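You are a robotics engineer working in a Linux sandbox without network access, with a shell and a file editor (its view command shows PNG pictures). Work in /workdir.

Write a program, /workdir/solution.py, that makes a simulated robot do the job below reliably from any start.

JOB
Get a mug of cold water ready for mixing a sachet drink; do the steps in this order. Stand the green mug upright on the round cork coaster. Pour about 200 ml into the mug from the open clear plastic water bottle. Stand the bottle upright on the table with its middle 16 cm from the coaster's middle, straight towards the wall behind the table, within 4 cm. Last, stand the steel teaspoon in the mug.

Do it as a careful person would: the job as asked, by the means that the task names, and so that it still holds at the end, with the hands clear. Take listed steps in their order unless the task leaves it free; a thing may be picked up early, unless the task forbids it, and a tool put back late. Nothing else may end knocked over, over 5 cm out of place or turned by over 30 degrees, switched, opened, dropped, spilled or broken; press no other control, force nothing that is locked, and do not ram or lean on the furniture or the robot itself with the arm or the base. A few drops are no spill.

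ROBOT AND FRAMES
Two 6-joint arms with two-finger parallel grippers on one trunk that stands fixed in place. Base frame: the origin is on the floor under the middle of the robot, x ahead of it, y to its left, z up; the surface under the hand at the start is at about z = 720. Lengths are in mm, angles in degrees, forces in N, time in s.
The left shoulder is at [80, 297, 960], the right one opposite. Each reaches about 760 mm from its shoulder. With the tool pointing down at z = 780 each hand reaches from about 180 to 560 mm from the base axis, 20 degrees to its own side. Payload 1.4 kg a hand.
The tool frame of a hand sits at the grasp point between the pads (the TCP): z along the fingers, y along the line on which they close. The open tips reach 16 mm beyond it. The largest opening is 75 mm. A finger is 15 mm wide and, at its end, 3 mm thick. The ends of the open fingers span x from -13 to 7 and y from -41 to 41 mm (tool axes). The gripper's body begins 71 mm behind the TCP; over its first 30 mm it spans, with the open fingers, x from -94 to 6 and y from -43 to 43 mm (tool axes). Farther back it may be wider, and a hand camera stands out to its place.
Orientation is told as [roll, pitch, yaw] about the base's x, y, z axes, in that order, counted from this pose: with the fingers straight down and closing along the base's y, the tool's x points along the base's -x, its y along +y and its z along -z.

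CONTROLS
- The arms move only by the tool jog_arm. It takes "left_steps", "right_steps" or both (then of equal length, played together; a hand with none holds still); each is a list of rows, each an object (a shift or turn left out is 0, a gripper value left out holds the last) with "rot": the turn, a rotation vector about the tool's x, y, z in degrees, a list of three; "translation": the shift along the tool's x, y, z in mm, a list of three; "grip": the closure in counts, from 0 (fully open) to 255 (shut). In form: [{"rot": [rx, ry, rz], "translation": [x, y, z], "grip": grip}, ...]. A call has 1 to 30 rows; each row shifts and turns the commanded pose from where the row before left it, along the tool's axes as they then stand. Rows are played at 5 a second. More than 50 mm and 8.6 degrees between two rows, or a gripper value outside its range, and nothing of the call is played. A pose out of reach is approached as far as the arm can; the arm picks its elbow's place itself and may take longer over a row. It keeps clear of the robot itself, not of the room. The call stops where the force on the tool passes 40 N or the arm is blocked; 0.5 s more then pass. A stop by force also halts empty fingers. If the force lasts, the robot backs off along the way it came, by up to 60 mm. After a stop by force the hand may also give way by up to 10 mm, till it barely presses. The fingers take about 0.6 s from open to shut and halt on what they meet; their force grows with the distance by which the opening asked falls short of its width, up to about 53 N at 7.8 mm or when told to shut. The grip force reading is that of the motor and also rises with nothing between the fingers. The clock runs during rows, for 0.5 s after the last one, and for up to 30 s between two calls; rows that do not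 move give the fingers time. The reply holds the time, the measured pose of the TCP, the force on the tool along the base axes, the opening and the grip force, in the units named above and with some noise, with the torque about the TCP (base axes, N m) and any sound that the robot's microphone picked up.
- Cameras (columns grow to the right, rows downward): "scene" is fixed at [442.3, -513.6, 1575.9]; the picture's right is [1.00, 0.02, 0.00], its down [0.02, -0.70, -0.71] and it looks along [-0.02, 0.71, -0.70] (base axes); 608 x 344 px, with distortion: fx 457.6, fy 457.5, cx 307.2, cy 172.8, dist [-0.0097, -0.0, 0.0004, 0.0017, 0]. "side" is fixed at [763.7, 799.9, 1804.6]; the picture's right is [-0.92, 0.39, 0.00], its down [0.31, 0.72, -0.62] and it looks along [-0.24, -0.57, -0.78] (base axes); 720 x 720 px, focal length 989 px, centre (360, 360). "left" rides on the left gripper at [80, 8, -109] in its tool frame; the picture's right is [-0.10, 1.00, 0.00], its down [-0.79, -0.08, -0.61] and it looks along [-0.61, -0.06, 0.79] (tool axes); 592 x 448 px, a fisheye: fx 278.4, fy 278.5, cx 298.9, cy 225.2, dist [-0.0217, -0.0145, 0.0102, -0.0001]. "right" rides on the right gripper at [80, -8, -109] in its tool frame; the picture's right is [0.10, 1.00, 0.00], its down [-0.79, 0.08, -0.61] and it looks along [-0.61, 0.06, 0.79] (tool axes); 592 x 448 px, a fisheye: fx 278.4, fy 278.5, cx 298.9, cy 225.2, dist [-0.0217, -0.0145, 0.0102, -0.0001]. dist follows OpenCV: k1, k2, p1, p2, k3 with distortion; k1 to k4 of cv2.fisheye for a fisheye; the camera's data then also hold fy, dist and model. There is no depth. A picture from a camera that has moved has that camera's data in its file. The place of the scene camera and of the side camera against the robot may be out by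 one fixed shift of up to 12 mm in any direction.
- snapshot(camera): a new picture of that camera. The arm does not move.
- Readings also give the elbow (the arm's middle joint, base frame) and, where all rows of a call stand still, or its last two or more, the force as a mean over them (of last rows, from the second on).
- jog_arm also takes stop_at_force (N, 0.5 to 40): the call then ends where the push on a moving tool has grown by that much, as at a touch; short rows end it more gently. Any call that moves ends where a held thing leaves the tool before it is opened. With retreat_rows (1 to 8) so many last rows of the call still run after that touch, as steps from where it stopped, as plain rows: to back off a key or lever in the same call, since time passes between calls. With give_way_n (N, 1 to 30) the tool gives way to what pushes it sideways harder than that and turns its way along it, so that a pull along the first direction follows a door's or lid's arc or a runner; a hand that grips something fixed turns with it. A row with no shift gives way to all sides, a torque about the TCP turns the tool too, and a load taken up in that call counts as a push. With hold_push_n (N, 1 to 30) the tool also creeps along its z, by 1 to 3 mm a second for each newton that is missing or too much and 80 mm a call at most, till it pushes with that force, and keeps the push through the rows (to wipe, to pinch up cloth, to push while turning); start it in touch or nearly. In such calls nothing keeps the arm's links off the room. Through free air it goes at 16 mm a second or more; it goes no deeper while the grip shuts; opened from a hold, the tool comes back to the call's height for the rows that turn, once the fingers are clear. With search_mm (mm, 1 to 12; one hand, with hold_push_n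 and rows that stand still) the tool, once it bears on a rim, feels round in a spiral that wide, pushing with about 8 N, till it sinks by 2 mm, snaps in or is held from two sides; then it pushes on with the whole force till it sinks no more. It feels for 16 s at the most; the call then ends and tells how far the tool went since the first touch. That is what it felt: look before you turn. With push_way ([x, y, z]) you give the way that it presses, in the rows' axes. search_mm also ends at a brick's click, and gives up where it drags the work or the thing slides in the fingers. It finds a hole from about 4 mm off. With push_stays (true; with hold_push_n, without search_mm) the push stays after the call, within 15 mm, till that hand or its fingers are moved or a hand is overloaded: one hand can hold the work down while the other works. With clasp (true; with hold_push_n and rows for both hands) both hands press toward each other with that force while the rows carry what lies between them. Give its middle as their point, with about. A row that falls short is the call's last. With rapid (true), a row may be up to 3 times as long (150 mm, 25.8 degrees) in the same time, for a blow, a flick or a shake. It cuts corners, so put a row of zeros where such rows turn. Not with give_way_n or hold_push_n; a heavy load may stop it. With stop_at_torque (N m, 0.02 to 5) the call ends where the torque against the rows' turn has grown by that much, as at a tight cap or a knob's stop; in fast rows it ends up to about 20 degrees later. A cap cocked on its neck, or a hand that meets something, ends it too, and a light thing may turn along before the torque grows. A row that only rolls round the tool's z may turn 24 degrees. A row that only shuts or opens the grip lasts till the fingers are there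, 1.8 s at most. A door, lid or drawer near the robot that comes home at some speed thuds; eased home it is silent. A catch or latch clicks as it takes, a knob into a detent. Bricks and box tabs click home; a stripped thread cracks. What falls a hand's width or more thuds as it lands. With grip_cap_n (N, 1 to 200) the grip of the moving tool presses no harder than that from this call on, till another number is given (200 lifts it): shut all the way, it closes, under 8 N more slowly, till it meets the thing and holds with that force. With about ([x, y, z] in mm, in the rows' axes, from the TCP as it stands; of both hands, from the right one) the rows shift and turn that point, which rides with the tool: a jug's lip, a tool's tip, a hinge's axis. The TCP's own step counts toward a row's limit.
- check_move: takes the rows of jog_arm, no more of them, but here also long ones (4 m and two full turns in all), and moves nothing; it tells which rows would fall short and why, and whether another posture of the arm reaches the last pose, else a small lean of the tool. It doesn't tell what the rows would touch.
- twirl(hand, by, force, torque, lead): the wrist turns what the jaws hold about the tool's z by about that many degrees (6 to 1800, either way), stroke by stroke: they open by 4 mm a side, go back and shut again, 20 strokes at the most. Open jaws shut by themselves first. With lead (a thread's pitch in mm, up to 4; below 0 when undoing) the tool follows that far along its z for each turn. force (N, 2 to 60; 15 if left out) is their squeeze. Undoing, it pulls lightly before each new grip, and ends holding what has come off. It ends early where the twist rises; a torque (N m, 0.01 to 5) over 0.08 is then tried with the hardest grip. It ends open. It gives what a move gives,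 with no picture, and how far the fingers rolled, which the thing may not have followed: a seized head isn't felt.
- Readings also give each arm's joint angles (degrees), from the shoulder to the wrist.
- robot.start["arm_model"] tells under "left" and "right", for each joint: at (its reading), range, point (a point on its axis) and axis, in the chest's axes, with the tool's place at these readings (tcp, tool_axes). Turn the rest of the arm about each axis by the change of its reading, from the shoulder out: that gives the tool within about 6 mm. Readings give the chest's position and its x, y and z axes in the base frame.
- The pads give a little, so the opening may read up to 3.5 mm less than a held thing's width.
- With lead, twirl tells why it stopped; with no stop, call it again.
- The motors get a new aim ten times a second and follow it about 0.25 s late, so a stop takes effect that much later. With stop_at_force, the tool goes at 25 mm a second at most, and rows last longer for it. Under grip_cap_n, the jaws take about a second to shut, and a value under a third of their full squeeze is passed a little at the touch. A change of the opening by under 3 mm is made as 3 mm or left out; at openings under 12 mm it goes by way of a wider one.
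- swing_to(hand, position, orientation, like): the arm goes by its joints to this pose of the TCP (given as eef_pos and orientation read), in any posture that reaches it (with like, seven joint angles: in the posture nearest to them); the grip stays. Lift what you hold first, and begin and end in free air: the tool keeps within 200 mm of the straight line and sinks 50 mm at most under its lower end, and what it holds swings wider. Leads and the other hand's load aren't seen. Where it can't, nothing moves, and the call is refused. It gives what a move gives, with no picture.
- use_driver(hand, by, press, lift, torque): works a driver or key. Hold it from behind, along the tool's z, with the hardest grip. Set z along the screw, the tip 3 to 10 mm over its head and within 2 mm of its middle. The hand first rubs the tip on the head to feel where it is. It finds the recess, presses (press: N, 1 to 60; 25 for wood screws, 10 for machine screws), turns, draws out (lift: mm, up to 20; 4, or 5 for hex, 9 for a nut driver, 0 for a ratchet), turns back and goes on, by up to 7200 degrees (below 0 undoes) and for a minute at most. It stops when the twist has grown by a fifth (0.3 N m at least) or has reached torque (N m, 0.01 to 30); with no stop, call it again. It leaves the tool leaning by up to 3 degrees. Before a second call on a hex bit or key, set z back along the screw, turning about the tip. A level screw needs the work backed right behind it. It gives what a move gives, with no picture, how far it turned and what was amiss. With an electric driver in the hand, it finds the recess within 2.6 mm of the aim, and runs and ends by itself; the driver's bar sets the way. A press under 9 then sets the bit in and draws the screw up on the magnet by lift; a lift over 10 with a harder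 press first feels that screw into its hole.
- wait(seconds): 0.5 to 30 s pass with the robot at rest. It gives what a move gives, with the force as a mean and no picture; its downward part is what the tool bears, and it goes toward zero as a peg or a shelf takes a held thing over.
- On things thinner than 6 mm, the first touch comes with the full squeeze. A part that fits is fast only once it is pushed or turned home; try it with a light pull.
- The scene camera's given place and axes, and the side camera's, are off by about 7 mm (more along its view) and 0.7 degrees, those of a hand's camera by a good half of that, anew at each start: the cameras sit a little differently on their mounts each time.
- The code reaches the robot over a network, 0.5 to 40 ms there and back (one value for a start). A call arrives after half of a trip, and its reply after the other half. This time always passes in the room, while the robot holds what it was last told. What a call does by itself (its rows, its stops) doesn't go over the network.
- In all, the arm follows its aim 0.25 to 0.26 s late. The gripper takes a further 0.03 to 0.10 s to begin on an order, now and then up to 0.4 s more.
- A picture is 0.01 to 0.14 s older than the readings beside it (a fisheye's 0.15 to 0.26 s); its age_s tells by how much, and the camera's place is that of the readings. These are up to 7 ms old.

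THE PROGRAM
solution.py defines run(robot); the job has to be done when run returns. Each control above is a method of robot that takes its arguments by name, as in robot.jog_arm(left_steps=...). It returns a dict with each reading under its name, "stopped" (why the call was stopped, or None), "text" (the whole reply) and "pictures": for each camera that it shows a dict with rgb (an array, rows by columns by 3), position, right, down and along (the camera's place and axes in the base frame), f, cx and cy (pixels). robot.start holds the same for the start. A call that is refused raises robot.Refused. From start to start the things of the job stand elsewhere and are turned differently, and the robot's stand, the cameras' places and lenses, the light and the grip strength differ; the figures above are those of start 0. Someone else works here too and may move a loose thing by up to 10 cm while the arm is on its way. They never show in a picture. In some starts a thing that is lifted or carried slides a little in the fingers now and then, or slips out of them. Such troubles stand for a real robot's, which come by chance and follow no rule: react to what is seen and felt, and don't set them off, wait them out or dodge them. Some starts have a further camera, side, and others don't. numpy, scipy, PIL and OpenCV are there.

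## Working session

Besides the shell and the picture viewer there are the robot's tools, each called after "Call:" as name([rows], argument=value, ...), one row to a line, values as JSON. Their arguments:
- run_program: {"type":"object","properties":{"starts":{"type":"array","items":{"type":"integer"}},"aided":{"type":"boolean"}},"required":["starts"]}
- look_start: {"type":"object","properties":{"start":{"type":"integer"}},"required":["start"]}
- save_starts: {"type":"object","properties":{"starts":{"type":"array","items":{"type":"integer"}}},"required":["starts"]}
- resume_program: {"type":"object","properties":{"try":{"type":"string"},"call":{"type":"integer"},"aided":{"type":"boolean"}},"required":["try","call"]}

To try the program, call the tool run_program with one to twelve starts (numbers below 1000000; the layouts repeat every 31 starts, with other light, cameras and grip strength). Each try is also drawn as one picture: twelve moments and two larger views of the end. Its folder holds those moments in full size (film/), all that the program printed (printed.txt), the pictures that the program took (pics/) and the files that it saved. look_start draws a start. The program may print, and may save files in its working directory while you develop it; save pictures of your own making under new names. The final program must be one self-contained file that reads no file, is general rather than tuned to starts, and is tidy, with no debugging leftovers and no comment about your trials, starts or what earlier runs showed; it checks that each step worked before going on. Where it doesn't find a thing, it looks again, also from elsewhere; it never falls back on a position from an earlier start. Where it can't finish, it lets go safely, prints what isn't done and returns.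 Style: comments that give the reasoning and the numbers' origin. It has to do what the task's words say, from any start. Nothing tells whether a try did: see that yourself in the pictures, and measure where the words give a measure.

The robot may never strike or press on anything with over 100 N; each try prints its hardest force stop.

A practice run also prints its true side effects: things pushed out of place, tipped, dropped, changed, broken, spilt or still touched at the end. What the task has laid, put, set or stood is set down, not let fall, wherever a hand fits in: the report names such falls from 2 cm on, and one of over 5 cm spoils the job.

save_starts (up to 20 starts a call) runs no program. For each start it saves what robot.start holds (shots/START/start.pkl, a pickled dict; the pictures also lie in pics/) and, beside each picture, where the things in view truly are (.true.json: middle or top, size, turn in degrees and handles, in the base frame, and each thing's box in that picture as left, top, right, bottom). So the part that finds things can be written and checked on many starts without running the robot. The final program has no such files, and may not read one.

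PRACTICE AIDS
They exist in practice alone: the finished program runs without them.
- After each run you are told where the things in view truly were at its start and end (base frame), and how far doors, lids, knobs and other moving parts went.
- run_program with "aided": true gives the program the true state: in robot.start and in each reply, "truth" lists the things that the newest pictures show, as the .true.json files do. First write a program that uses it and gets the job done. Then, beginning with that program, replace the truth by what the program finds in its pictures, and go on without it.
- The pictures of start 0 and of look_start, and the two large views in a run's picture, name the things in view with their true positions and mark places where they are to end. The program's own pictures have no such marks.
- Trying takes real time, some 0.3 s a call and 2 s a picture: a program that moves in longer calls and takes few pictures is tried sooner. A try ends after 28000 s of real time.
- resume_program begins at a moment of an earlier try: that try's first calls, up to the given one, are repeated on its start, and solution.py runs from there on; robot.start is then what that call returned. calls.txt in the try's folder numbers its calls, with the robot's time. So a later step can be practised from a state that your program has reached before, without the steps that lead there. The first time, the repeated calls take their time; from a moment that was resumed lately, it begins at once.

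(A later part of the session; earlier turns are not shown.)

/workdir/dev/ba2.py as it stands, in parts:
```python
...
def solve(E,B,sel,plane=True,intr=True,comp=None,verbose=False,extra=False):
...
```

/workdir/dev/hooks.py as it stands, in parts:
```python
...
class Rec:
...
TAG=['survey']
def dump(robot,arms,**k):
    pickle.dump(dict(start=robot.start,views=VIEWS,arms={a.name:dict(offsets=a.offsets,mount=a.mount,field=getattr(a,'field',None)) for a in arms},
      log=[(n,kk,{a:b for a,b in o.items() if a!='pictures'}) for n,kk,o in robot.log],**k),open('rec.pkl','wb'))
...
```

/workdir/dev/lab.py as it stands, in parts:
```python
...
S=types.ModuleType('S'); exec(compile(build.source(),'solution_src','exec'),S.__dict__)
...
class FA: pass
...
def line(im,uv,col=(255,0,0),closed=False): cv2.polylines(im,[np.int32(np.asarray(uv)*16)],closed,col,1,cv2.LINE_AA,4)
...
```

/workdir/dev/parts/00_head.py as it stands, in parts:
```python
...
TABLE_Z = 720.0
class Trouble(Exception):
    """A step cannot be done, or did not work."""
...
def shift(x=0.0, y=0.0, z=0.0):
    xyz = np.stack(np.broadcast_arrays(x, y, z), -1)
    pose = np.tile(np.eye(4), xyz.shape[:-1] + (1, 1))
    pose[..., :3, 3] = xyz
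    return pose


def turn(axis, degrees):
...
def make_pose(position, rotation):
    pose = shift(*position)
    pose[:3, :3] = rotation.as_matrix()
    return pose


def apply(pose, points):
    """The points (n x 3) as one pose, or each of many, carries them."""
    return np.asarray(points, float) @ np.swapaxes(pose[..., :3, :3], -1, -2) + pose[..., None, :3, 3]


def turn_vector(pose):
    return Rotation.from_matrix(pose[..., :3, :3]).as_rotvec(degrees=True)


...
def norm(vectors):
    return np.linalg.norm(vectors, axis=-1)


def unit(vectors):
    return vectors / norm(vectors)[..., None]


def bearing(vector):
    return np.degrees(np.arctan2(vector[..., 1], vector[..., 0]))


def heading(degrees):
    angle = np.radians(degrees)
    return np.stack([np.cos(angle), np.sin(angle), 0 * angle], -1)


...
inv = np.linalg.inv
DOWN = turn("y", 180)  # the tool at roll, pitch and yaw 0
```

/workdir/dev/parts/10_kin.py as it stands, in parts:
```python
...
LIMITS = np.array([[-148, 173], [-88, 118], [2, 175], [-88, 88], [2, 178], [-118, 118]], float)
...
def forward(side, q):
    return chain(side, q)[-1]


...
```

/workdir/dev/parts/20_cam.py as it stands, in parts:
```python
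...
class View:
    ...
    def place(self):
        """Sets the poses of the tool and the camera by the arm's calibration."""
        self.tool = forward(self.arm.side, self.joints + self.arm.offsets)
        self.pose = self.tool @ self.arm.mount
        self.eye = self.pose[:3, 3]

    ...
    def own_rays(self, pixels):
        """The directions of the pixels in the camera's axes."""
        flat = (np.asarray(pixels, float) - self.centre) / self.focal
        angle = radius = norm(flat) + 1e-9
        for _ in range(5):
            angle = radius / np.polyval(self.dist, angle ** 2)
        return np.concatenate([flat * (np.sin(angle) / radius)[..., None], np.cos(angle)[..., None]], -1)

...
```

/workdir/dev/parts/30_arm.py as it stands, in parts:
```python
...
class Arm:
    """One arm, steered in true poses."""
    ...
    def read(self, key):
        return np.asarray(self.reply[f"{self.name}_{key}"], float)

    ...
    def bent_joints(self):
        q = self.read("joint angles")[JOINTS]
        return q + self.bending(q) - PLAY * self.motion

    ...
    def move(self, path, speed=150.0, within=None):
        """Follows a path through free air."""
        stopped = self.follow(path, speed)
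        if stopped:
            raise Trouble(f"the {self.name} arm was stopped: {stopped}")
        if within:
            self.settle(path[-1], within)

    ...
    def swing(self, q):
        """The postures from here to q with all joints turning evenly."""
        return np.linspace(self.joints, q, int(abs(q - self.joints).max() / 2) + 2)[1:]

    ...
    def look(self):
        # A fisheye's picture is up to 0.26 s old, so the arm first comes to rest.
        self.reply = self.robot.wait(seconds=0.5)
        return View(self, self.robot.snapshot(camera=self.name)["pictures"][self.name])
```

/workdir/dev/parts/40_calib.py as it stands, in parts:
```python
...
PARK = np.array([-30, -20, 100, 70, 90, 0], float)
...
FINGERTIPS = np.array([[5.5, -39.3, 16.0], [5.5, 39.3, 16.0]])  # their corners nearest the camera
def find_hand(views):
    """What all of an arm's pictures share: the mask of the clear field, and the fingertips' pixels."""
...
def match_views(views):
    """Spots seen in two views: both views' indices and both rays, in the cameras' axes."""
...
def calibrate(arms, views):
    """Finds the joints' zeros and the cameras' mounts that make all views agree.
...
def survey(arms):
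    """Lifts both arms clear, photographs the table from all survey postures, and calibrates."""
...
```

```bash
cd /workdir/dev; ls; for f in parts/*.py; do echo "#### $f"; cat $f; done
```

```text
ba.py
ba1.pkl
ba10.pkl
ba2.py
ba3.pkl
ba3.py
ba4.pkl
ba4.py
build.py
common.py
design.py
design2.py
fitm.py
hooks.py
kin.py
lab.py
m_left.png
m_scene.png
m_side.png
mk_calib.py
o.png
o2.png
parts
x1.py
x2.py
#### parts/00_head.py
"""Get a mug of cold water ready for a sachet drink.

Lengths are in mm, angles in degrees, volumes in ml. A pose is a 4 x 4 matrix in the
base frame; most helpers also take whole arrays of poses.
"""
import itertools

import cv2
import numpy as np
from scipy import ndimage
from scipy.optimize import least_squares
from scipy.spatial.transform import Rotation

TABLE_Z = 720.0


class Trouble(Exception):
    """A step cannot be done, or did not work."""


# --------------------------------------------------------------------------- poses

def shift(x=0.0, y=0.0, z=0.0):
    xyz = np.stack(np.broadcast_arrays(x, y, z), -1)
    pose = np.tile(np.eye(4), xyz.shape[:-1] + (1, 1))
    pose[..., :3, 3] = xyz
    return pose


def turn(axis, degrees):
    angle = np.radians(degrees)
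    i, j = {"x": (1, 2), "y": (2, 0), "z": (0, 1)}[axis]
    pose = np.tile(np.eye(4), np.shape(angle) + (1, 1))
    pose[..., i, i] = pose[..., j, j] = np.cos(angle)
    pose[..., j, i] = np.sin(angle)
    pose[..., i, j] = -np.sin(angle)
    return pose


def make_pose(position, rotation):
    pose = shift(*position)
    pose[:3, :3] = rotation.as_matrix()
    return pose


def apply(pose, points):
    """The points (n x 3) as one pose, or each of many, carries them."""
    return np.asarray(points, float) @ np.swapaxes(pose[..., :3, :3], -1, -2) + pose[..., None, :3, 3]


def turn_vector(pose):
    return Rotation.from_matrix(pose[..., :3, :3]).as_rotvec(degrees=True)


def straight(start, end, step=10.0, step_angle=3.0):
    """Poses on the straight way from start (left out) to end."""
    way = end[:3, 3] - start[:3, 3]
    spin = turn_vector(inv(start) @ end)
    count = int(max(norm(way) / step, norm(spin) / step_angle)) + 1
    share = np.arange(1, count + 1)[:, None] / count
    poses = shift(*(start[:3, 3] + share * way).T)
    poses[:, :3, :3] = start[:3, :3] @ Rotation.from_rotvec(share * spin, degrees=True).as_matrix()
    return poses


def norm(vectors):
    return np.linalg.norm(vectors, axis=-1)


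def unit(vectors):
    return vectors / norm(vectors)[..., None]


def bearing(vector):
    return np.degrees(np.arctan2(vector[..., 1], vector[..., 0]))


def heading(degrees):
    angle = np.radians(degrees)
    return np.stack([np.cos(angle), np.sin(angle), 0 * angle], -1)


def grid(*ranges):
    """Every combination of the ranges, as one flat array for each."""
    return [axis.ravel().astype(float) for axis in np.meshgrid(*ranges, indexing="ij")]


inv = np.linalg.inv
DOWN = turn("y", 180)  # the tool at roll, pitch and yaw 0

#### parts/10_kin.py

# ---------------------------------------------------------------------- kinematics
# The lengths and limits are those of robot.start["arm_model"]. The right arm mirrors
# the left, so `side` (+1 left, -1 right) is all that tells them apart.

JOINTS = [0, 1, 3, 4, 5, 6]  # the third of the seven readings is not a real joint
LIMITS = np.array([[-148, 173], [-88, 118], [2, 175], [-88, 88], [2, 178], [-118, 118]], float)
UPPER_ARM, FOREARM, WRIST_DROP = 264.0, (245.0, 60.0), 74.0
WRIST_TO_TCP = (44.0, 0.0, 166.3)
ELBOW_STRAIGHT = np.degrees(np.arctan2(FOREARM[1], FOREARM[0]))  # joint 3 at full stretch


def chain(side, q):
    """The frames of the six joints, then the tool's."""
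    q = np.moveaxis(np.asarray(q, float), -1, 0)
    links = [shift(60, 300 * side, 960) @ turn("z", -side * q[0]),
             shift(x=20) @ turn("y", q[1]),
             shift(z=UPPER_ARM) @ turn("y", q[2] - 90),
             shift(FOREARM[0], 0, FOREARM[1]) @ turn("y", q[3] - 90),
             shift(z=-WRIST_DROP) @ turn("x", side * (q[4] - 90)),
             turn("z", side * q[5]),
             DOWN @ shift(*WRIST_TO_TCP)]
    return list(itertools.accumulate(links, np.matmul))


def forward(side, q):
    return chain(side, q)[-1]


def inverse(side, pose):
    """The joint angles for a tool pose, elbow up; NaN where it is out of reach."""
    wrist = (pose @ inv(shift(*WRIST_TO_TCP)))[..., :3, 3] - [60, 300 * side, 960]
    swivel = bearing(wrist)
    rest = turn("z", -swivel) @ pose @ DOWN  # = turn y, then x, then z
    pitch = np.arctan2(rest[..., 0, 2], rest[..., 2, 2])
    yaw = -np.degrees(np.arcsin(rest[..., 1, 2].clip(-1, 1)))
    roll = np.degrees(np.arctan2(rest[..., 1, 0], rest[..., 1, 1]))
    out = norm(wrist[..., :2]) - 20 + WRIST_DROP * np.sin(pitch)
    up = wrist[..., 2] + WRIST_DROP * np.cos(pitch)
    a, b, c = UPPER_ARM, np.hypot(*FOREARM), np.hypot(out, up)
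    with np.errstate(invalid="ignore"):
        elbow = 180 + ELBOW_STRAIGHT - np.degrees(np.arccos((a * a + b * b - c * c) / (2 * a * b)))
        shoulder = np.degrees(np.arctan2(out, up) - np.arccos((a * a + c * c - b * b) / (2 * a * c)))
    return np.stack([-side * swivel, shoulder, elbow, np.degrees(pitch) + 180 - shoulder - elbow,
                     90 + side * yaw, side * roll], -1)


def torques(side, q, masses):
    """What the masses, each (kg, index of its frame, place in that frame), put on each joint (N m)."""
    frames = chain(side, q)
    axes = [-side * frames[0][..., :3, 2]] + [frame[..., :3, 1] for frame in frames[1:4]]
    axes += [side * frames[4][..., :3, 0], side * frames[5][..., :3, 2]]
    total = np.zeros(np.shape(q))
    for mass, link, place in masses:
        centre = apply(frames[link], [place])[..., 0, :]
        for j in range(min(link, 5) + 1):
            moment = np.cross(centre - frames[j][..., :3, 3], [0, 0, -9.81e-3 * mass])
            total[..., j] += (moment * axes[j]).sum(-1)
    return total

#### parts/20_cam.py

# ------------------------------------------------------------------------- cameras

class View:
    """A picture of a hand's fisheye camera, and the posture that it was taken in."""

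    def __init__(self, arm, picture):
        self.arm = arm
        self.joints = arm.bent_joints()
        self.rgb = picture["rgb"]
        self.focal = np.array([picture["f"], picture["fy"]])
        self.centre = np.array([picture["cx"], picture["cy"]])
        self.dist = np.r_[np.asarray(picture["dist"])[::-1], 1.0]
        self.place()

    def place(self):
        """Sets the poses of the tool and the camera by the arm's calibration."""
        self.tool = forward(self.arm.side, self.joints + self.arm.offsets)
        self.pose = self.tool @ self.arm.mount
        self.eye = self.pose[:3, 3]

    def pixels(self, points):
        local = (np.asarray(points, float) - self.eye) @ self.pose[:3, :3]
        across = norm(local[..., :2]) + 1e-9
        angle = np.arctan2(across, local[..., 2])
        scale = angle * np.polyval(self.dist, angle ** 2) / across
        return local[..., :2] * scale[..., None] * self.focal + self.centre

    def own_rays(self, pixels):
        """The directions of the pixels in the camera's axes."""
        flat = (np.asarray(pixels, float) - self.centre) / self.focal
        angle = radius = norm(flat) + 1e-9
        for _ in range(5):
            angle = radius / np.polyval(self.dist, angle ** 2)
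        return np.concatenate([flat * (np.sin(angle) / radius)[..., None], np.cos(angle)[..., None]], -1)

    def on_level(self, pixels, z):
        """Where the pixels' rays come down to height z."""
        rays = self.own_rays(pixels) @ self.pose[:3, :3].T
        return self.eye + rays * ((z - self.eye[2]) / np.minimum(rays[..., 2:], -1e-3))

    def sample(self, image, points):
        """The image's values where the points lie in the picture."""
        pixels = self.pixels(points).astype(np.float32)
        flat = pixels.reshape(-1, pixels.shape[-2], 2)
        values = cv2.remap(image, flat, None, cv2.INTER_LINEAR)
        return values.reshape(pixels.shape[:-1] + image.shape[2:])

#### parts/30_arm.py

# ---------------------------------------------------------------------------- arms
# Three things part a commanded posture from the true one:
#   friction and load keep the motors short of their aim (seen in the readings);
#   links and gears bend under weight and have play (the same at every start);
#   each joint's zero is off by some degrees (found anew by `calibrate`).
# The constants were fitted to camera poses recovered from pictures in many postures.

LINK_MASSES = [(1.5, 1, (0, 0, 132)), (1.0, 2, (122, 0, 30)), (0.45, 3, (0, 0, -37)),
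               (0.35, 4, (0, 0, -20)), (0.6, 5, (0, 0, -80))]
BENDING = np.array([0.0, 0.05, 0.05, 0.38, 1.1, 0.0])          # degrees per N m of the arm's weight
LOAD_BENDING = np.array([0.0, 0.05, 0.05, 0.4, 0.6, 0.6])      # degrees per N m of a load
PLAY = np.array([0.10, 0.03, 0.03, 0.03, 0.03, 0.04])          # degrees, against the last motion
FRICTION = np.array([0.14, 0.55, 0.45, 0.30, 0.25, 0.26])      # degrees that a motor trails by
SOFTNESS = np.array([0.0, 0.0, 0.0, 0.0, 0.0, 0.0])            # degrees that a motor yields per N m
OPENING = 75.0


class Arm:
    """One arm, steered in true poses."""

    def __init__(self, robot, name):
        self.robot, self.name = robot, name
        self.side = 1 if name == "left" else -1
        self.reply = robot.start
        self.offsets = np.zeros(6)
        self.motion = np.zeros(6)  # the way each joint last went, -1 to 1
        self.trim = np.zeros(6)    # what the aim still needed beyond the model
        self.load = []             # the held thing, as an entry for `torques`
        self.aim = self.read_pose()
        picture = robot.start["pictures"][name]
        axes = Rotation.from_matrix(np.column_stack([picture[key] for key in ("right", "down", "along")]))
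        self.mount = inv(self.aim) @ make_pose(picture["position"], axes)

    def read(self, key):
        return np.asarray(self.reply[f"{self.name}_{key}"], float)

    def read_pose(self):
        angles = Rotation.from_euler("xyz", self.read("orientation"), degrees=True)
        return make_pose(self.read("eef_pos"), angles) @ DOWN

    def bending(self, q):
        return (BENDING * torques(self.side, q, LINK_MASSES)
                + LOAD_BENDING * torques(self.side, q, self.load))

    def bent_joints(self):
        q = self.read("joint angles")[JOINTS]
        return q + self.bending(q) - PLAY * self.motion

    @property
    def joints(self):
        return self.bent_joints() + self.offsets

    @property
    def pose(self):
        return forward(self.side, self.joints)

    @property
    def width(self):
        return float(self.read("grip_width"))

    def call(self, rows, **options):
        self.reply = self.robot.jog_arm(**{f"{self.name}_steps": rows}, **options)
        return self.reply["stopped"]

    def follow(self, path, speed=150.0, **options):
        """Goes through closely spaced postures at about `speed` mm/s; tells why it stopped, if it did."""
        path = np.vstack([self.joints, path])
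        poses = forward(self.side, path)
        # A degree counts as 5 mm, which keeps turning as far inside a row's limit as shifting.
        steps = np.maximum(norm(np.diff(poses[:, :3, 3], axis=0)),
                           5 * norm(turn_vector(inv(poses[:-1]) @ poses[1:])))
        along = np.r_[0, np.cumsum(steps + 1e-6)]
        count = int(along[-1] / (speed / 5) * 1.25) + 1
        marks = np.linspace(0, 1, count + 1)
        marks -= 0.25 * np.sin(2 * np.pi * marks) / (2 * np.pi)  # eases in and out
        postures = np.column_stack([np.interp(marks * along[-1], along, q) for q in path.T])
        for first in range(1, count + 1, 30):
            rows = [self.row_to(postures[i], postures[i] - postures[i - 1])
                    for i in range(first, min(first + 30, count + 1))]
            stopped = self.call(rows, **options)
            if stopped:
                self.aim, self.trim = self.read_pose(), np.zeros(6)
                return stopped
        return None

    def row_to(self, q, change):
        """The row that brings the true joints to q, with all that is known of the arm allowed for."""
        self.motion = (self.motion + change / 0.15).clip(-1, 1)
        aim = forward(self.side, q - self.offsets - self.bending(q) + self.trim
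                      + (FRICTION + PLAY) * self.motion - SOFTNESS * torques(self.side, q, self.load))
        step = inv(self.aim) @ aim
        self.aim = aim
        return {"translation": step[:3, 3].tolist(), "rot": turn_vector(step).tolist()}

    def settle(self, q, within=1.5):
        """Nudges the aim until the readings put the tool within so many mm of posture q."""
        goal = forward(self.side, q)
        for _ in range(5):
            miss = inv(goal) @ self.pose
            if max(norm(miss[:3, 3]), 3 * norm(turn_vector(miss))) < within:
                return
            error = q - self.joints
            self.trim = (self.trim + (0.7 * error).clip(-2, 2)).clip(-5, 5)
            self.call([self.row_to(q, 0 * error)])

    def move(self, path, speed=150.0, within=None):
        """Follows a path through free air."""
        stopped = self.follow(path, speed)
        if stopped:
            raise Trouble(f"the {self.name} arm was stopped: {stopped}")
        if within:
            self.settle(path[-1], within)

    def line(self, *poses):
        """The postures of straight ways from here through the poses."""
        corners = [self.pose, *poses]
        return inverse(self.side, np.concatenate([straight(a, b) for a, b in zip(corners, corners[1:])]))

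    def swing(self, q):
        """The postures from here to q with all joints turning evenly."""
        return np.linspace(self.joints, q, int(abs(q - self.joints).max() / 2) + 2)[1:]

    def grip(self, width, force=200):
        self.call([{"grip": int(round(255 * (1 - width / OPENING)))}], grip_cap_n=force)

    def look(self):
        # A fisheye's picture is up to 0.26 s old, so the arm first comes to rest.
        self.reply = self.robot.wait(seconds=0.5)
        return View(self, self.robot.snapshot(camera=self.name)["pictures"][self.name])

#### parts/40_calib.py

# --------------------------------------------------------------------- calibration
# The survey postures turn every joint widely (which is what tells the joints' zeros
# apart), show the whole work area many times over, and keep the fingers 8 cm above a
# standing bottle. PARK is out of the other arm's way.

PARK = np.array([-30, -20, 100, 70, 90, 0], float)
SURVEY = np.array([[-24, -7, 103, 74, 67, 5], [61, 14, 79, 74, 135, 97], [48, 13, 81, 68, 100, 65],
                   [54, 23, 65, 76, 116, 31], [-34, 19, 73, 80, 58, -57], [-43, -7, 98, 67, 45, -87],
                   [-45, -18, 112, 57, 48, -62], [8, -51, 130, 54, 94, -81], PARK], float)
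FINGERTIPS = np.array([[5.5, -39.3, 16.0], [5.5, 39.3, 16.0]])  # their corners nearest the camera


def find_hand(views):
    """What all of an arm's pictures share: the mask of the clear field, and the fingertips' pixels."""
    # The dark hand stays put while the bright room moves behind it.
    bright = np.percentile([view.rgb.max(2) for view in views], 65, axis=0).astype(np.float32)
    tips, limits = [], []
    for u, v in views[0].pixels(apply(views[0].tool, FINGERTIPS)).astype(int):
        window = cv2.resize(bright[v - 35:v + 45, u - 35:u + 35], None, fx=4, fy=4, interpolation=cv2.INTER_CUBIC)
        limits.append((np.percentile(window, 3) + np.median(window)) / 2)
        parts, _ = ndimage.label(window < limits[-1])
        rows, columns = np.nonzero(parts == np.bincount(parts[-1], minlength=2)[1:].argmax() + 1)
        tips.append([u - 35.4 + columns[rows < rows.min() + 6].mean() / 4, v - 35.5 + rows.min() / 4])
    dark = ndimage.binary_opening(bright < 1.1 * max(limits), iterations=1)
    parts, _ = ndimage.label(dark)
    hand = ndimage.binary_fill_holes(parts == np.bincount(parts[-40:, 250:350].ravel(), minlength=2)[1:].argmax() + 1)
    rows, columns = np.indices(bright.shape)
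    lens = np.hypot(columns - views[0].centre[0], rows - views[0].centre[1]) < 285
    return lens & ~ndimage.binary_dilation(hand, iterations=4), np.array(tips)


def match_views(views):
    """Spots seen in two views: both views' indices and both rays, in the cameras' axes."""
    sift = cv2.SIFT_create(contrastThreshold=0.008, enable_precise_upscale=True)  # wood grain is faint
    spots = []
    for view in views:
        keys, looks = sift.detectAndCompute(cv2.cvtColor(view.rgb, cv2.COLOR_RGB2GRAY),
                                            view.arm.field.astype(np.uint8))
        spots.append((view.own_rays([key.pt for key in keys]), np.sqrt(looks / looks.sum(1, keepdims=True))))
    found = []
    for i, j in itertools.combinations(range(len(views)), 2):
        distance = np.sqrt((2 - 2 * spots[i][1] @ spots[j][1].T).clip(0))
        partner = distance.argmin(1)
        best, second = np.partition(distance, 1, axis=1)[:, :2].T
        sure = (distance.argmin(0)[partner] == np.arange(len(partner))) & (best < 0.75 * second)
        a, b = spots[i][0][sure], spots[j][0][partner[sure]]
        if len(a) < 12:
            continue
        _, agree = cv2.findEssentialMat(a[:, :2] / a[:, 2:], b[:, :2] / b[:, 2:], np.eye(3),
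                                        cv2.USAC_ACCURATE, 0.999, 0.004)
        if agree is not None and agree.sum() >= 12:
            keep = np.flatnonzero(agree)[:120]  # no one pair shall outvote the others
            found.append((np.full(len(keep), i), np.full(len(keep), j), a[keep], b[keep]))
    if len(found) < len(views):
        raise Trouble("the survey pictures have too little in common to calibrate the arms")
    return [np.concatenate(column) for column in zip(*found)]


def calibrate(arms, views):
    """Finds the joints' zeros and the cameras' mounts that make all views agree.

    The two rays of a matched spot must meet, most of them on the table top, and the
    fingertips must appear where they are.
    """
    groups = [[i for i, view in enumerate(views) if view.arm is arm] for arm in arms]
    tip_rays = []
    for arm, group in zip(arms, groups):
        arm.field, tips = find_hand([views[i] for i in group])
        tip_rays.append(views[group[0]].own_rays(tips))
    first, second, first_rays, second_rays = match_views(views)
    joints = np.array([view.joints for view in views])
    given_mounts = [arm.mount for arm in arms]

    def mount(k, x):
        return make_pose(x[6:9], Rotation.identity()) @ given_mounts[k] @ make_pose(
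            (0, 0, 0), Rotation.from_rotvec(x[9:], degrees=True))

    def errors(x):
        """In pixels: how far the rays miss each other, the table top and the fingertips."""
        poses, tips = np.zeros((len(views), 4, 4)), []
        for k, (arm, own) in enumerate(zip(arms, x.reshape(2, 12))):
            poses[groups[k]] = forward(arm.side, joints[groups[k]] + own[:6]) @ mount(k, own)
            tips.append((unit(apply(inv(mount(k, own)), FINGERTIPS)) - tip_rays[k])[:, :2].ravel())
        a = np.einsum("nij,nj->ni", poses[first, :3, :3], first_rays)
        b = np.einsum("nij,nj->ni", poses[second, :3, :3], second_rays)
        base = poses[first, :3, 3] - poses[second, :3, 3]
        apart = (np.cross(a, b) * base).sum(1) / np.hypot(norm(np.cross(a, base)), norm(np.cross(b, base)))
        a_down, b_down = np.maximum(-a[:, 2], 0.05), np.maximum(-b[:, 2], 0.05)
        a_far, b_far = (poses[first, 2, 3] - TABLE_Z) / a_down, (poses[second, 2, 3] - TABLE_Z) / b_down
        gap = (base + a * a_far[:, None] - b * b_far[:, None])[:, :2]
        off_table = (gap * unit(base[:, :2])).sum(1) / np.hypot(a_far / a_down, b_far / b_down)
        return views[0].focal[0] * np.concatenate([apart, off_table, *tips])

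    # How far each unknown may be expected to be out: six zeros, the mount's shift, its turn.
    spread = np.tile([3, 0.5, 0.8, 4, 3, 3, 5, 5, 5, 0.3, 0.3, 0.3], 2)
    x, count = np.zeros(24), len(first)
    # The tolerance shrinks, so that false matches and spots off the table drop out.
    for step, tolerance in enumerate([40, 20, 10, 5, 3, 2, 3, 2, 1.5, 1, 1, 0.7, 0.7, 0.7]):
        error = errors(x)
        slopes = np.column_stack([(errors(x + 1e-4 * d) - error) / 1e-4 for d in np.eye(24)])
        weights = 0.2 / (1 + (error / tolerance) ** 2) ** 2
        weights[count:2 * count] *= step >= 6
        weights[2 * count:] = 6 / (1 + (error[2 * count:] / max(tolerance, 4)) ** 2)
        x -= np.linalg.solve((slopes.T * weights) @ slopes + np.diag(spread ** -2.0),
                             slopes.T @ (weights * error) + x / spread ** 2)
    left_over = np.median(abs(errors(x)[:count]))
    print(f"calibrated on {count} matches, {left_over:.2f} px left over")
    if left_over > 1.0:
        raise Trouble("the survey pictures do not agree with the arms' model")
    for k, (arm, own) in enumerate(zip(arms, x.reshape(2, 12))):
        arm.offsets, arm.mount = own[:6], mount(k, own)
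    for view in views:
        view.place()


def survey(arms):
    """Lifts both arms clear, photographs the table from all survey postures, and calibrates."""
    for arm in arms:
        # Straight up first, in case the hand starts low; tipping it keeps joint 4 in range.
        pose = arm.pose
        if pose[2, 3] < 1000:
            raised = shift(*pose[:2, 3], 1030) @ turn("y", -15) @ DOWN
            arm.move(arm.line(raised))
        arm.move(arm.swing(PARK))
    views = []
    for arm in arms:
        for posture in SURVEY:
            arm.move(arm.swing(posture))
            views.append(arm.look())
    calibrate(arms, views)
    return views
```

```bash
cd /workdir/dev; for f in build.py hooks.py lab.py common.py x2.py; do echo "#### $f"; cat $f; done; ls /workdir /workdir/runs
```

```text
#### build.py
import glob,sys
def source(extra=None):
    s=''.join(open(f).read() for f in sorted(glob.glob('/workdir/dev/parts/*.py')))
    if extra: s+='\n'+open(extra).read()
    return s.rstrip('\n')+'\n'
if __name__=='__main__':
    open('/workdir/solution.py','w').write(source(sys.argv[1] if len(sys.argv)>1 else None))
#### hooks.py
import pickle, time
class Rec:
    def __init__(s,robot): s.r=robot; s.log=[]; s.Refused=robot.Refused; s.start=robot.start
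    def __getattr__(s,n):
        def f(**k):
            o=getattr(s.r,n)(**k); s.log.append((n,k,o)); return o
        return f
VIEWS=[]
_vi=View.__init__
def _vi2(s,arm,pic):
    _vi(s,arm,pic); VIEWS.append(dict(name=arm.name,joints=s.joints,pic=pic,tag=TAG[0],width=arm.width,truth=arm.reply.get('truth'),clock=arm.reply['clock'],load=list(arm.load)))
View.__init__=_vi2
TAG=['survey']
def dump(robot,arms,**k):
    pickle.dump(dict(start=robot.start,views=VIEWS,arms={a.name:dict(offsets=a.offsets,mount=a.mount,field=getattr(a,'field',None)) for a in arms},
      log=[(n,kk,{a:b for a,b in o.items() if a!='pictures'}) for n,kk,o in robot.log],**k),open('rec.pkl','wb'))
np.set_printoptions(precision=2,suppress=True,linewidth=200)
#### lab.py
import pickle,glob,json,numpy as np,cv2,types,sys
import build
S=types.ModuleType('S'); exec(compile(build.source(),'solution_src','exec'),S.__dict__)
globals().update({k:v for k,v in S.__dict__.items() if not k.startswith('__')})
np.set_printoptions(precision=2,suppress=True,linewidth=200)
class FA: pass
def rec(path):
    D=pickle.load(open(f'/workdir/runs/{path}/rec.pkl','rb')); arms={}
    for n,a in D['arms'].items():
        o=FA(); o.__dict__.update(a); o.name=n; o.side=1 if n=='left' else -1; arms[n]=o
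    V=[]
    for v in D['views']:
        a=arms[v['name']]; a.bent_joints=lambda v=v:v['joints']; a.width=v['width']; w=S.View(a,v['pic']); w.tag=v['tag']; w.truth=tr(v['truth']); w.clock=v['clock']; w.width=v['width']; V.append(w)
    return D,arms,V
def tr(l):
    T={}
    for t in l or []: T.setdefault(t['name']+('_top' if 'top' in t else ''),t)
    return T
def mont(ims,cols,name='o.png'):
    ims=list(ims); h=max(i.shape[0] for i in ims); w=max(i.shape[1] for i in ims)
    ims=[np.pad(i if i.ndim==3 else np.dstack([i]*3),((0,h-i.shape[0]),(0,w-i.shape[1]),(0,0))) for i in ims]
    while len(ims)%cols: ims.append(np.zeros_like(ims[0]))
    cv2.imwrite('/workdir/dev/'+name,np.vstack([np.hstack(ims[i:i+cols]) for i in range(0,len(ims),cols)])[:,:,::-1])
def line(im,uv,col=(255,0,0),closed=False): cv2.polylines(im,[np.int32(np.asarray(uv)*16)],closed,col,1,cv2.LINE_AA,4)
def label(im,t): cv2.putText(im,str(t),(4,16),0,0.5,(255,0,0),1,cv2.LINE_AA); return im
def circ(c,r,n=48): return np.asarray(c,float)+r*heading(np.linspace(0,360,n))
#### common.py
import pickle, json, glob, os, numpy as np, cv2
def load(s):
    d=pickle.load(open(f'/workdir/shots/{s}/start.pkl','rb'))
    T={}
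    for f in glob.glob(f'/workdir/shots/{s}/pics/*.true.json'):
        for t in json.load(open(f))['things']:
            n=t['name']+('_top' if 'top' in t else '')
            T.setdefault(n,t)
    return d,T
def starts():
    return sorted(int(x) for x in os.listdir('/workdir/shots'))
#### x2.py
import pickle, time
class Rec:
    def __init__(s,robot): s.r=robot; s.log=[]; s.Refused=robot.Refused; s.start=robot.start
    def __getattr__(s,n):
        def f(**k):
            o=getattr(s.r,n)(**k); s.log.append((n,k,o)); return o
        return f
VIEWS=[]
_vi=View.__init__
def _vi2(s,arm,pic):
    _vi(s,arm,pic); VIEWS.append(dict(name=arm.name,joints=s.joints,pic=pic,tag=TAG[0],width=arm.width,truth=arm.reply.get('truth'),clock=arm.reply['clock'],load=list(arm.load)))
View.__init__=_vi2
TAG=['survey']
def dump(robot,arms,**k):
    pickle.dump(dict(start=robot.start,views=VIEWS,arms={a.name:dict(offsets=a.offsets,mount=a.mount,field=getattr(a,'field',None)) for a in arms},
      log=[(n,kk,{a:b for a,b in o.items() if a!='pictures'}) for n,kk,o in robot.log],**k),open('rec.pkl','wb'))
np.set_printoptions(precision=2,suppress=True,linewidth=200)
def hand(p,az,pitch,spin=0): return shift(*p)@turn('z',az)@turn('y',-pitch)@turn('z',spin)@DOWN
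def run(robot):
    robot=Rec(robot); arms=L,R=Arm(robot,'left'),Arm(robot,'right')
    T={}
    for t in robot.start['truth']: T.setdefault(t['name'],t)
    try:
        survey(arms); TAG[0]='close'
        b=np.array(T['water bottle']['centre']); az=bearing(b-[60,-300,0])+25
        def go(A,P,lin=True):
            q=inverse(A.side,P); print(q); A.move(A.line(P) if lin else A.swing(q),within=1.5); A.look()
        p=b-75*heading(az); p[2]=1000; go(R,hand(p,az,45),False)
        for z,pi in((930,50),(890,55),(860,60),(840,65)):
            p[2]=z; go(R,hand(p,az,pi))
        p[2]=1000; go(R,hand(p,az,45)); R.move(R.swing(PARK))
        m=np.array(T['mug']['centre'])-19*heading(T['mug']['yaw']); az=bearing(m-[60,300,0])
        p=m-20*heading(az); p[2]=960; go(L,hand(p,az,30),False)
        p[2]=870; go(L,hand(p,az,30)); p=m-110*heading(az); p[2]=820; go(L,hand(p,az,50))
        s=np.array(T['teaspoon']['centre']); s[2]=900; go(L,hand(s,0,0)); s[2]=790; go(L,hand(s,0,0)); s[0]+=20; go(L,hand(s,70,0));  s[2]=760; s[1]-=90; go(L,hand(s,70,30))
    finally: dump(robot,arms)
/workdir:
dev
pics
runs
shots
solution.py
start0

/workdir/runs:
003_start0
004_start1
004_start10
004_start3
005_start1
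005_start10
005_start3
005_start4
006_start1
007_start3
```

```bash
cd /workdir/dev; python - <<'EOF'
import re
p='parts/30_arm.py'; s=open(p).read()
s=s.replace("""        self.offsets = np.zeros(6)
""","""        self.offsets = np.zeros(6)
        self.base = np.eye(4)      # how the arm truly sits on the trunk
""")
s=s.replace("""    @property
    def joints(self):
        return self.bent_joints() + self.offsets

    @property
    def pose(self):
        return forward(self.side, self.joints)
""","""    def forward(self, q):
        return self.base @ forward(self.side, q)

    def inverse(self, pose):
        return inverse(self.side, inv(self.base) @ pose)

    @property
    def joints(self):
        return self.bent_joints() + self.offsets

    @property
    def pose(self):
        return self.forward(self.joints)
""")
s=s.replace("poses = forward(self.side, path)","poses = self.forward(path)")
s=s.replace("goal = forward(self.side, q)","goal = self.forward(q)")
s=s.replace("return inverse(self.side, np.concatenate([straight","return self.inverse(np.concatenate([straight")
open(p,'w').write(s)
p='parts/20_cam.py'; s=open(p).read()
s=s.replace("self.tool = forward(self.arm.side, self.joints + self.arm.offsets)","self.tool = self.arm.forward(self.joints + self.arm.offsets)")
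open(p,'w').write(s)
p='parts/40_calib.py'; s=open(p).read()
a=s.index("SURVEY = "); b=s.index("FINGERTIPS =")
s=s[:a]+"""SURVEY = np.array([[-36, 0, 93, 69, 72, -44], [-29, 10, 61, 77, 74, -59], [-33, 30, 60, 73, 47, -75],
                   [-7, 34, 21, 79, 54, -72], [48, 13, 103, 8, 113, -52], [10, -10, 130, 7, 63, -106],
                   [75, 3, 65, 79, 122, -50], [49, 17, 76, 78, 119, 77], [24, -26, 137, 20, 123, 107],
                   [-23, -2, 98, 74, 65, 6], PARK], float)
"""+s[b:]
a=s.index("def calibrate"); b=s.index("def survey")
s=s[:a]+'''def calibrate(arms, views):
    """Finds the joints' zeros, the arms' seats and the cameras' mounts that make all views agree.

    The two rays of a matched spot must meet, most of them on the table top, and the
    fingertips must appear where they are.
    """
    groups = [[i for i, view in enumerate(views) if view.arm is arm] for arm in arms]
    tip_rays = []
    for arm, group in zip(arms, groups):
        arm.field, tips = find_hand([views[i] for i in group])
        tip_rays.append(views[group[0]].own_rays(tips))
    first, second, first_rays, second_rays = match_views(views)
    joints = np.array([view.joints for view in views])
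    given_mounts = [arm.mount for arm in arms]
    count = len(first)

    def parts(k, x):
        """An arm's 17 unknowns as its joints' zeros, its camera's mount and its seat."""
        shoulder = shift(60, 300 * arms[k].side, 960)
        return (x[:6], shift(*x[6:9]) @ given_mounts[k] @ make_pose((0, 0, 0), Rotation.from_rotvec(x[9:12], degrees=True)),
                shift(*x[12:15]) @ shoulder @ turn("x", x[15]) @ turn("y", x[16]) @ inv(shoulder))

    def errors(x):
        """How far the rays miss each other, the table top and the fingertips (pixels); the hands' drift (mm)."""
        poses, tips, drifts = np.zeros((len(views), 4, 4)), [], []
        for k, (arm, own) in enumerate(zip(arms, x.reshape(2, -1))):
            offsets, mount, base = parts(k, own)
            poses[groups[k]] = base @ forward(arm.side, joints[groups[k]] + offsets) @ mount
            tips.append((unit(apply(inv(mount), FINGERTIPS)) - tip_rays[k])[:, :2].ravel())
            drifts.append((base @ forward(arm.side, AT_WORK + offsets) - forward(arm.side, AT_WORK))[:3, 3])
        a = np.einsum("nij,nj->ni", poses[first, :3, :3], first_rays)
        b = np.einsum("nij,nj->ni", poses[second, :3, :3], second_rays)
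        span = poses[first, :3, 3] - poses[second, :3, 3]
        apart = (np.cross(a, b) * span).sum(1) / np.hypot(norm(np.cross(a, span)), norm(np.cross(b, span)))
        a_down, b_down = np.maximum(-a[:, 2], 0.05), np.maximum(-b[:, 2], 0.05)
        a_far, b_far = (poses[first, 2, 3] - TABLE_Z) / a_down, (poses[second, 2, 3] - TABLE_Z) / b_down
        gap = (span + a * a_far[:, None] - b * b_far[:, None])[:, :2]
        off_table = (gap * unit(span[:, :2])).sum(1) / np.hypot(a_far / a_down, b_far / b_down)
        return np.concatenate([views[0].focal[0] * np.concatenate([apart, off_table, *tips]), *drifts])

    # How far each unknown may be expected to be out. The pictures cannot tell where the
    # whole scene lies; that comes from the hands being within about 7 mm of their readings.
    spread = np.tile([0.5, 0.5, 0.8, 4, 3, 3, 5, 5, 5, 0.3, 0.3, 0.3, 30, 30, 30, 0.5, 0.5], 2)
    x = np.zeros(len(spread))
    # The tolerance shrinks, so that false matches and spots off the table drop out.
    for step, tolerance in enumerate([40, 20, 10, 5, 3, 2, 3, 2, 1.5, 1, 1, 0.7, 0.7, 0.7]):
        error = errors(x)
        slopes = np.column_stack([(errors(x + 1e-4 * d) - error) / 1e-4 for d in np.eye(len(x))])
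        weights = 0.2 / (1 + (error / tolerance) ** 2) ** 2
        weights[count:2 * count] *= step >= 6
        weights[-14:-6] = 6 / (1 + (error[-14:-6] / max(tolerance, 4)) ** 2)
        weights[-6:] = 7 ** -2.0
        x -= np.linalg.solve((slopes.T * weights) @ slopes + np.diag(spread ** -2.0),
                             slopes.T @ (weights * error) + x / spread ** 2)
    left_over = np.median(abs(errors(x)[:count]))
    print(f"calibrated on {count} matches, {left_over:.2f} px left over")
    if left_over > 1.0:
        raise Trouble("the survey pictures do not agree with the arms' model")
    for k, (arm, own) in enumerate(zip(arms, x.reshape(2, -1))):
        arm.offsets, arm.mount, arm.base = parts(k, own)
    for view in views:
        view.place()


'''+s[b:]
s=s.replace("FINGERTIPS = np","AT_WORK = np.array([20, 40, 75, 65, 90, 0], float)  # the hand pointing down, just over the table\nFINGERTIPS = np")
open(p,'w').write(s)
s=open('hooks.py').read()
s=s.replace("mount=a.mount,","mount=a.mount,base=a.base,")
open('hooks.py','w').write(s)
s=open('lab.py').read()
s=s.replace("o=FA(); o.__dict__.update(a);","o=S.Arm.__new__(S.Arm); o.base=np.eye(4); o.load=[]; o.__dict__.update(a);")
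s=s.replace("a.width=v['width']; ","")
open('lab.py','w').write(s)
EOF
cat hooks.py > x3.py; cat >> x3.py <<'EOF'
def hand(p,az,pitch,spin=0): return shift(*p)@turn('z',az)@turn('y',-pitch)@turn('z',spin)@DOWN
def run(robot):
    robot=Rec(robot); arms=L,R=Arm(robot,'left'),Arm(robot,'right')
    T={}
    for t in robot.start['truth']: T.setdefault(t['name'],t)
    try:
        survey(arms); TAG[0]='close'
        for a in arms: print(a.offsets,a.base[:3,3],turn_vector(a.base),a.mount[:3,3])
        def go(A,P,lin=True):
            q=A.inverse(P); print(q)
            if not (np.all(q>LIMITS[:,0]+2) and np.all(q<LIMITS[:,1]-2)): print('skip'); return
            A.move(A.line(P) if lin else A.swing(q),within=1.5); A.look()
        b=np.array(T['water bottle']['centre']); az=bearing(b-[60,-300,0])+25
        p=b-75*heading(az); p[2]=1000; go(R,hand(p,az,45),False)
        for z,pi in((930,50),(860,60),(840,65)):
            p[2]=z; go(R,hand(p,az,pi))
        p[2]=1000; go(R,hand(p,az,45)); R.move(R.swing(PARK))
        m=np.array(T['mug']['centre'])-19*heading(T['mug']['yaw']); az=bearing(m-[60,300,0])
        p=m-70*heading(az); p[2]=1000; go(L,hand(p,az,45),False)
        p=m-39*heading(az); p[2]=880; go(L,hand(p,az,45)); p[2]=1000; go(L,hand(p,az,45))
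        s=np.array(T['teaspoon']['centre']); s[2]=1000; go(L,hand(s,0,20),False); s[2]=900; go(L,hand(s,0,20)); s[2]=850; go(L,hand(s,0,20))
    finally: dump(robot,arms)
EOF
python build.py x3.py; python -c "
from lab import *
print(forward(1,AT_WORK))"
```

```text
[[ -0.94   0.34   0.   429.39]
 [  0.34   0.94  -0.   165.55]
 [ -0.     0.    -1.   872.77]
 [  0.     0.     0.     1.  ]]
```

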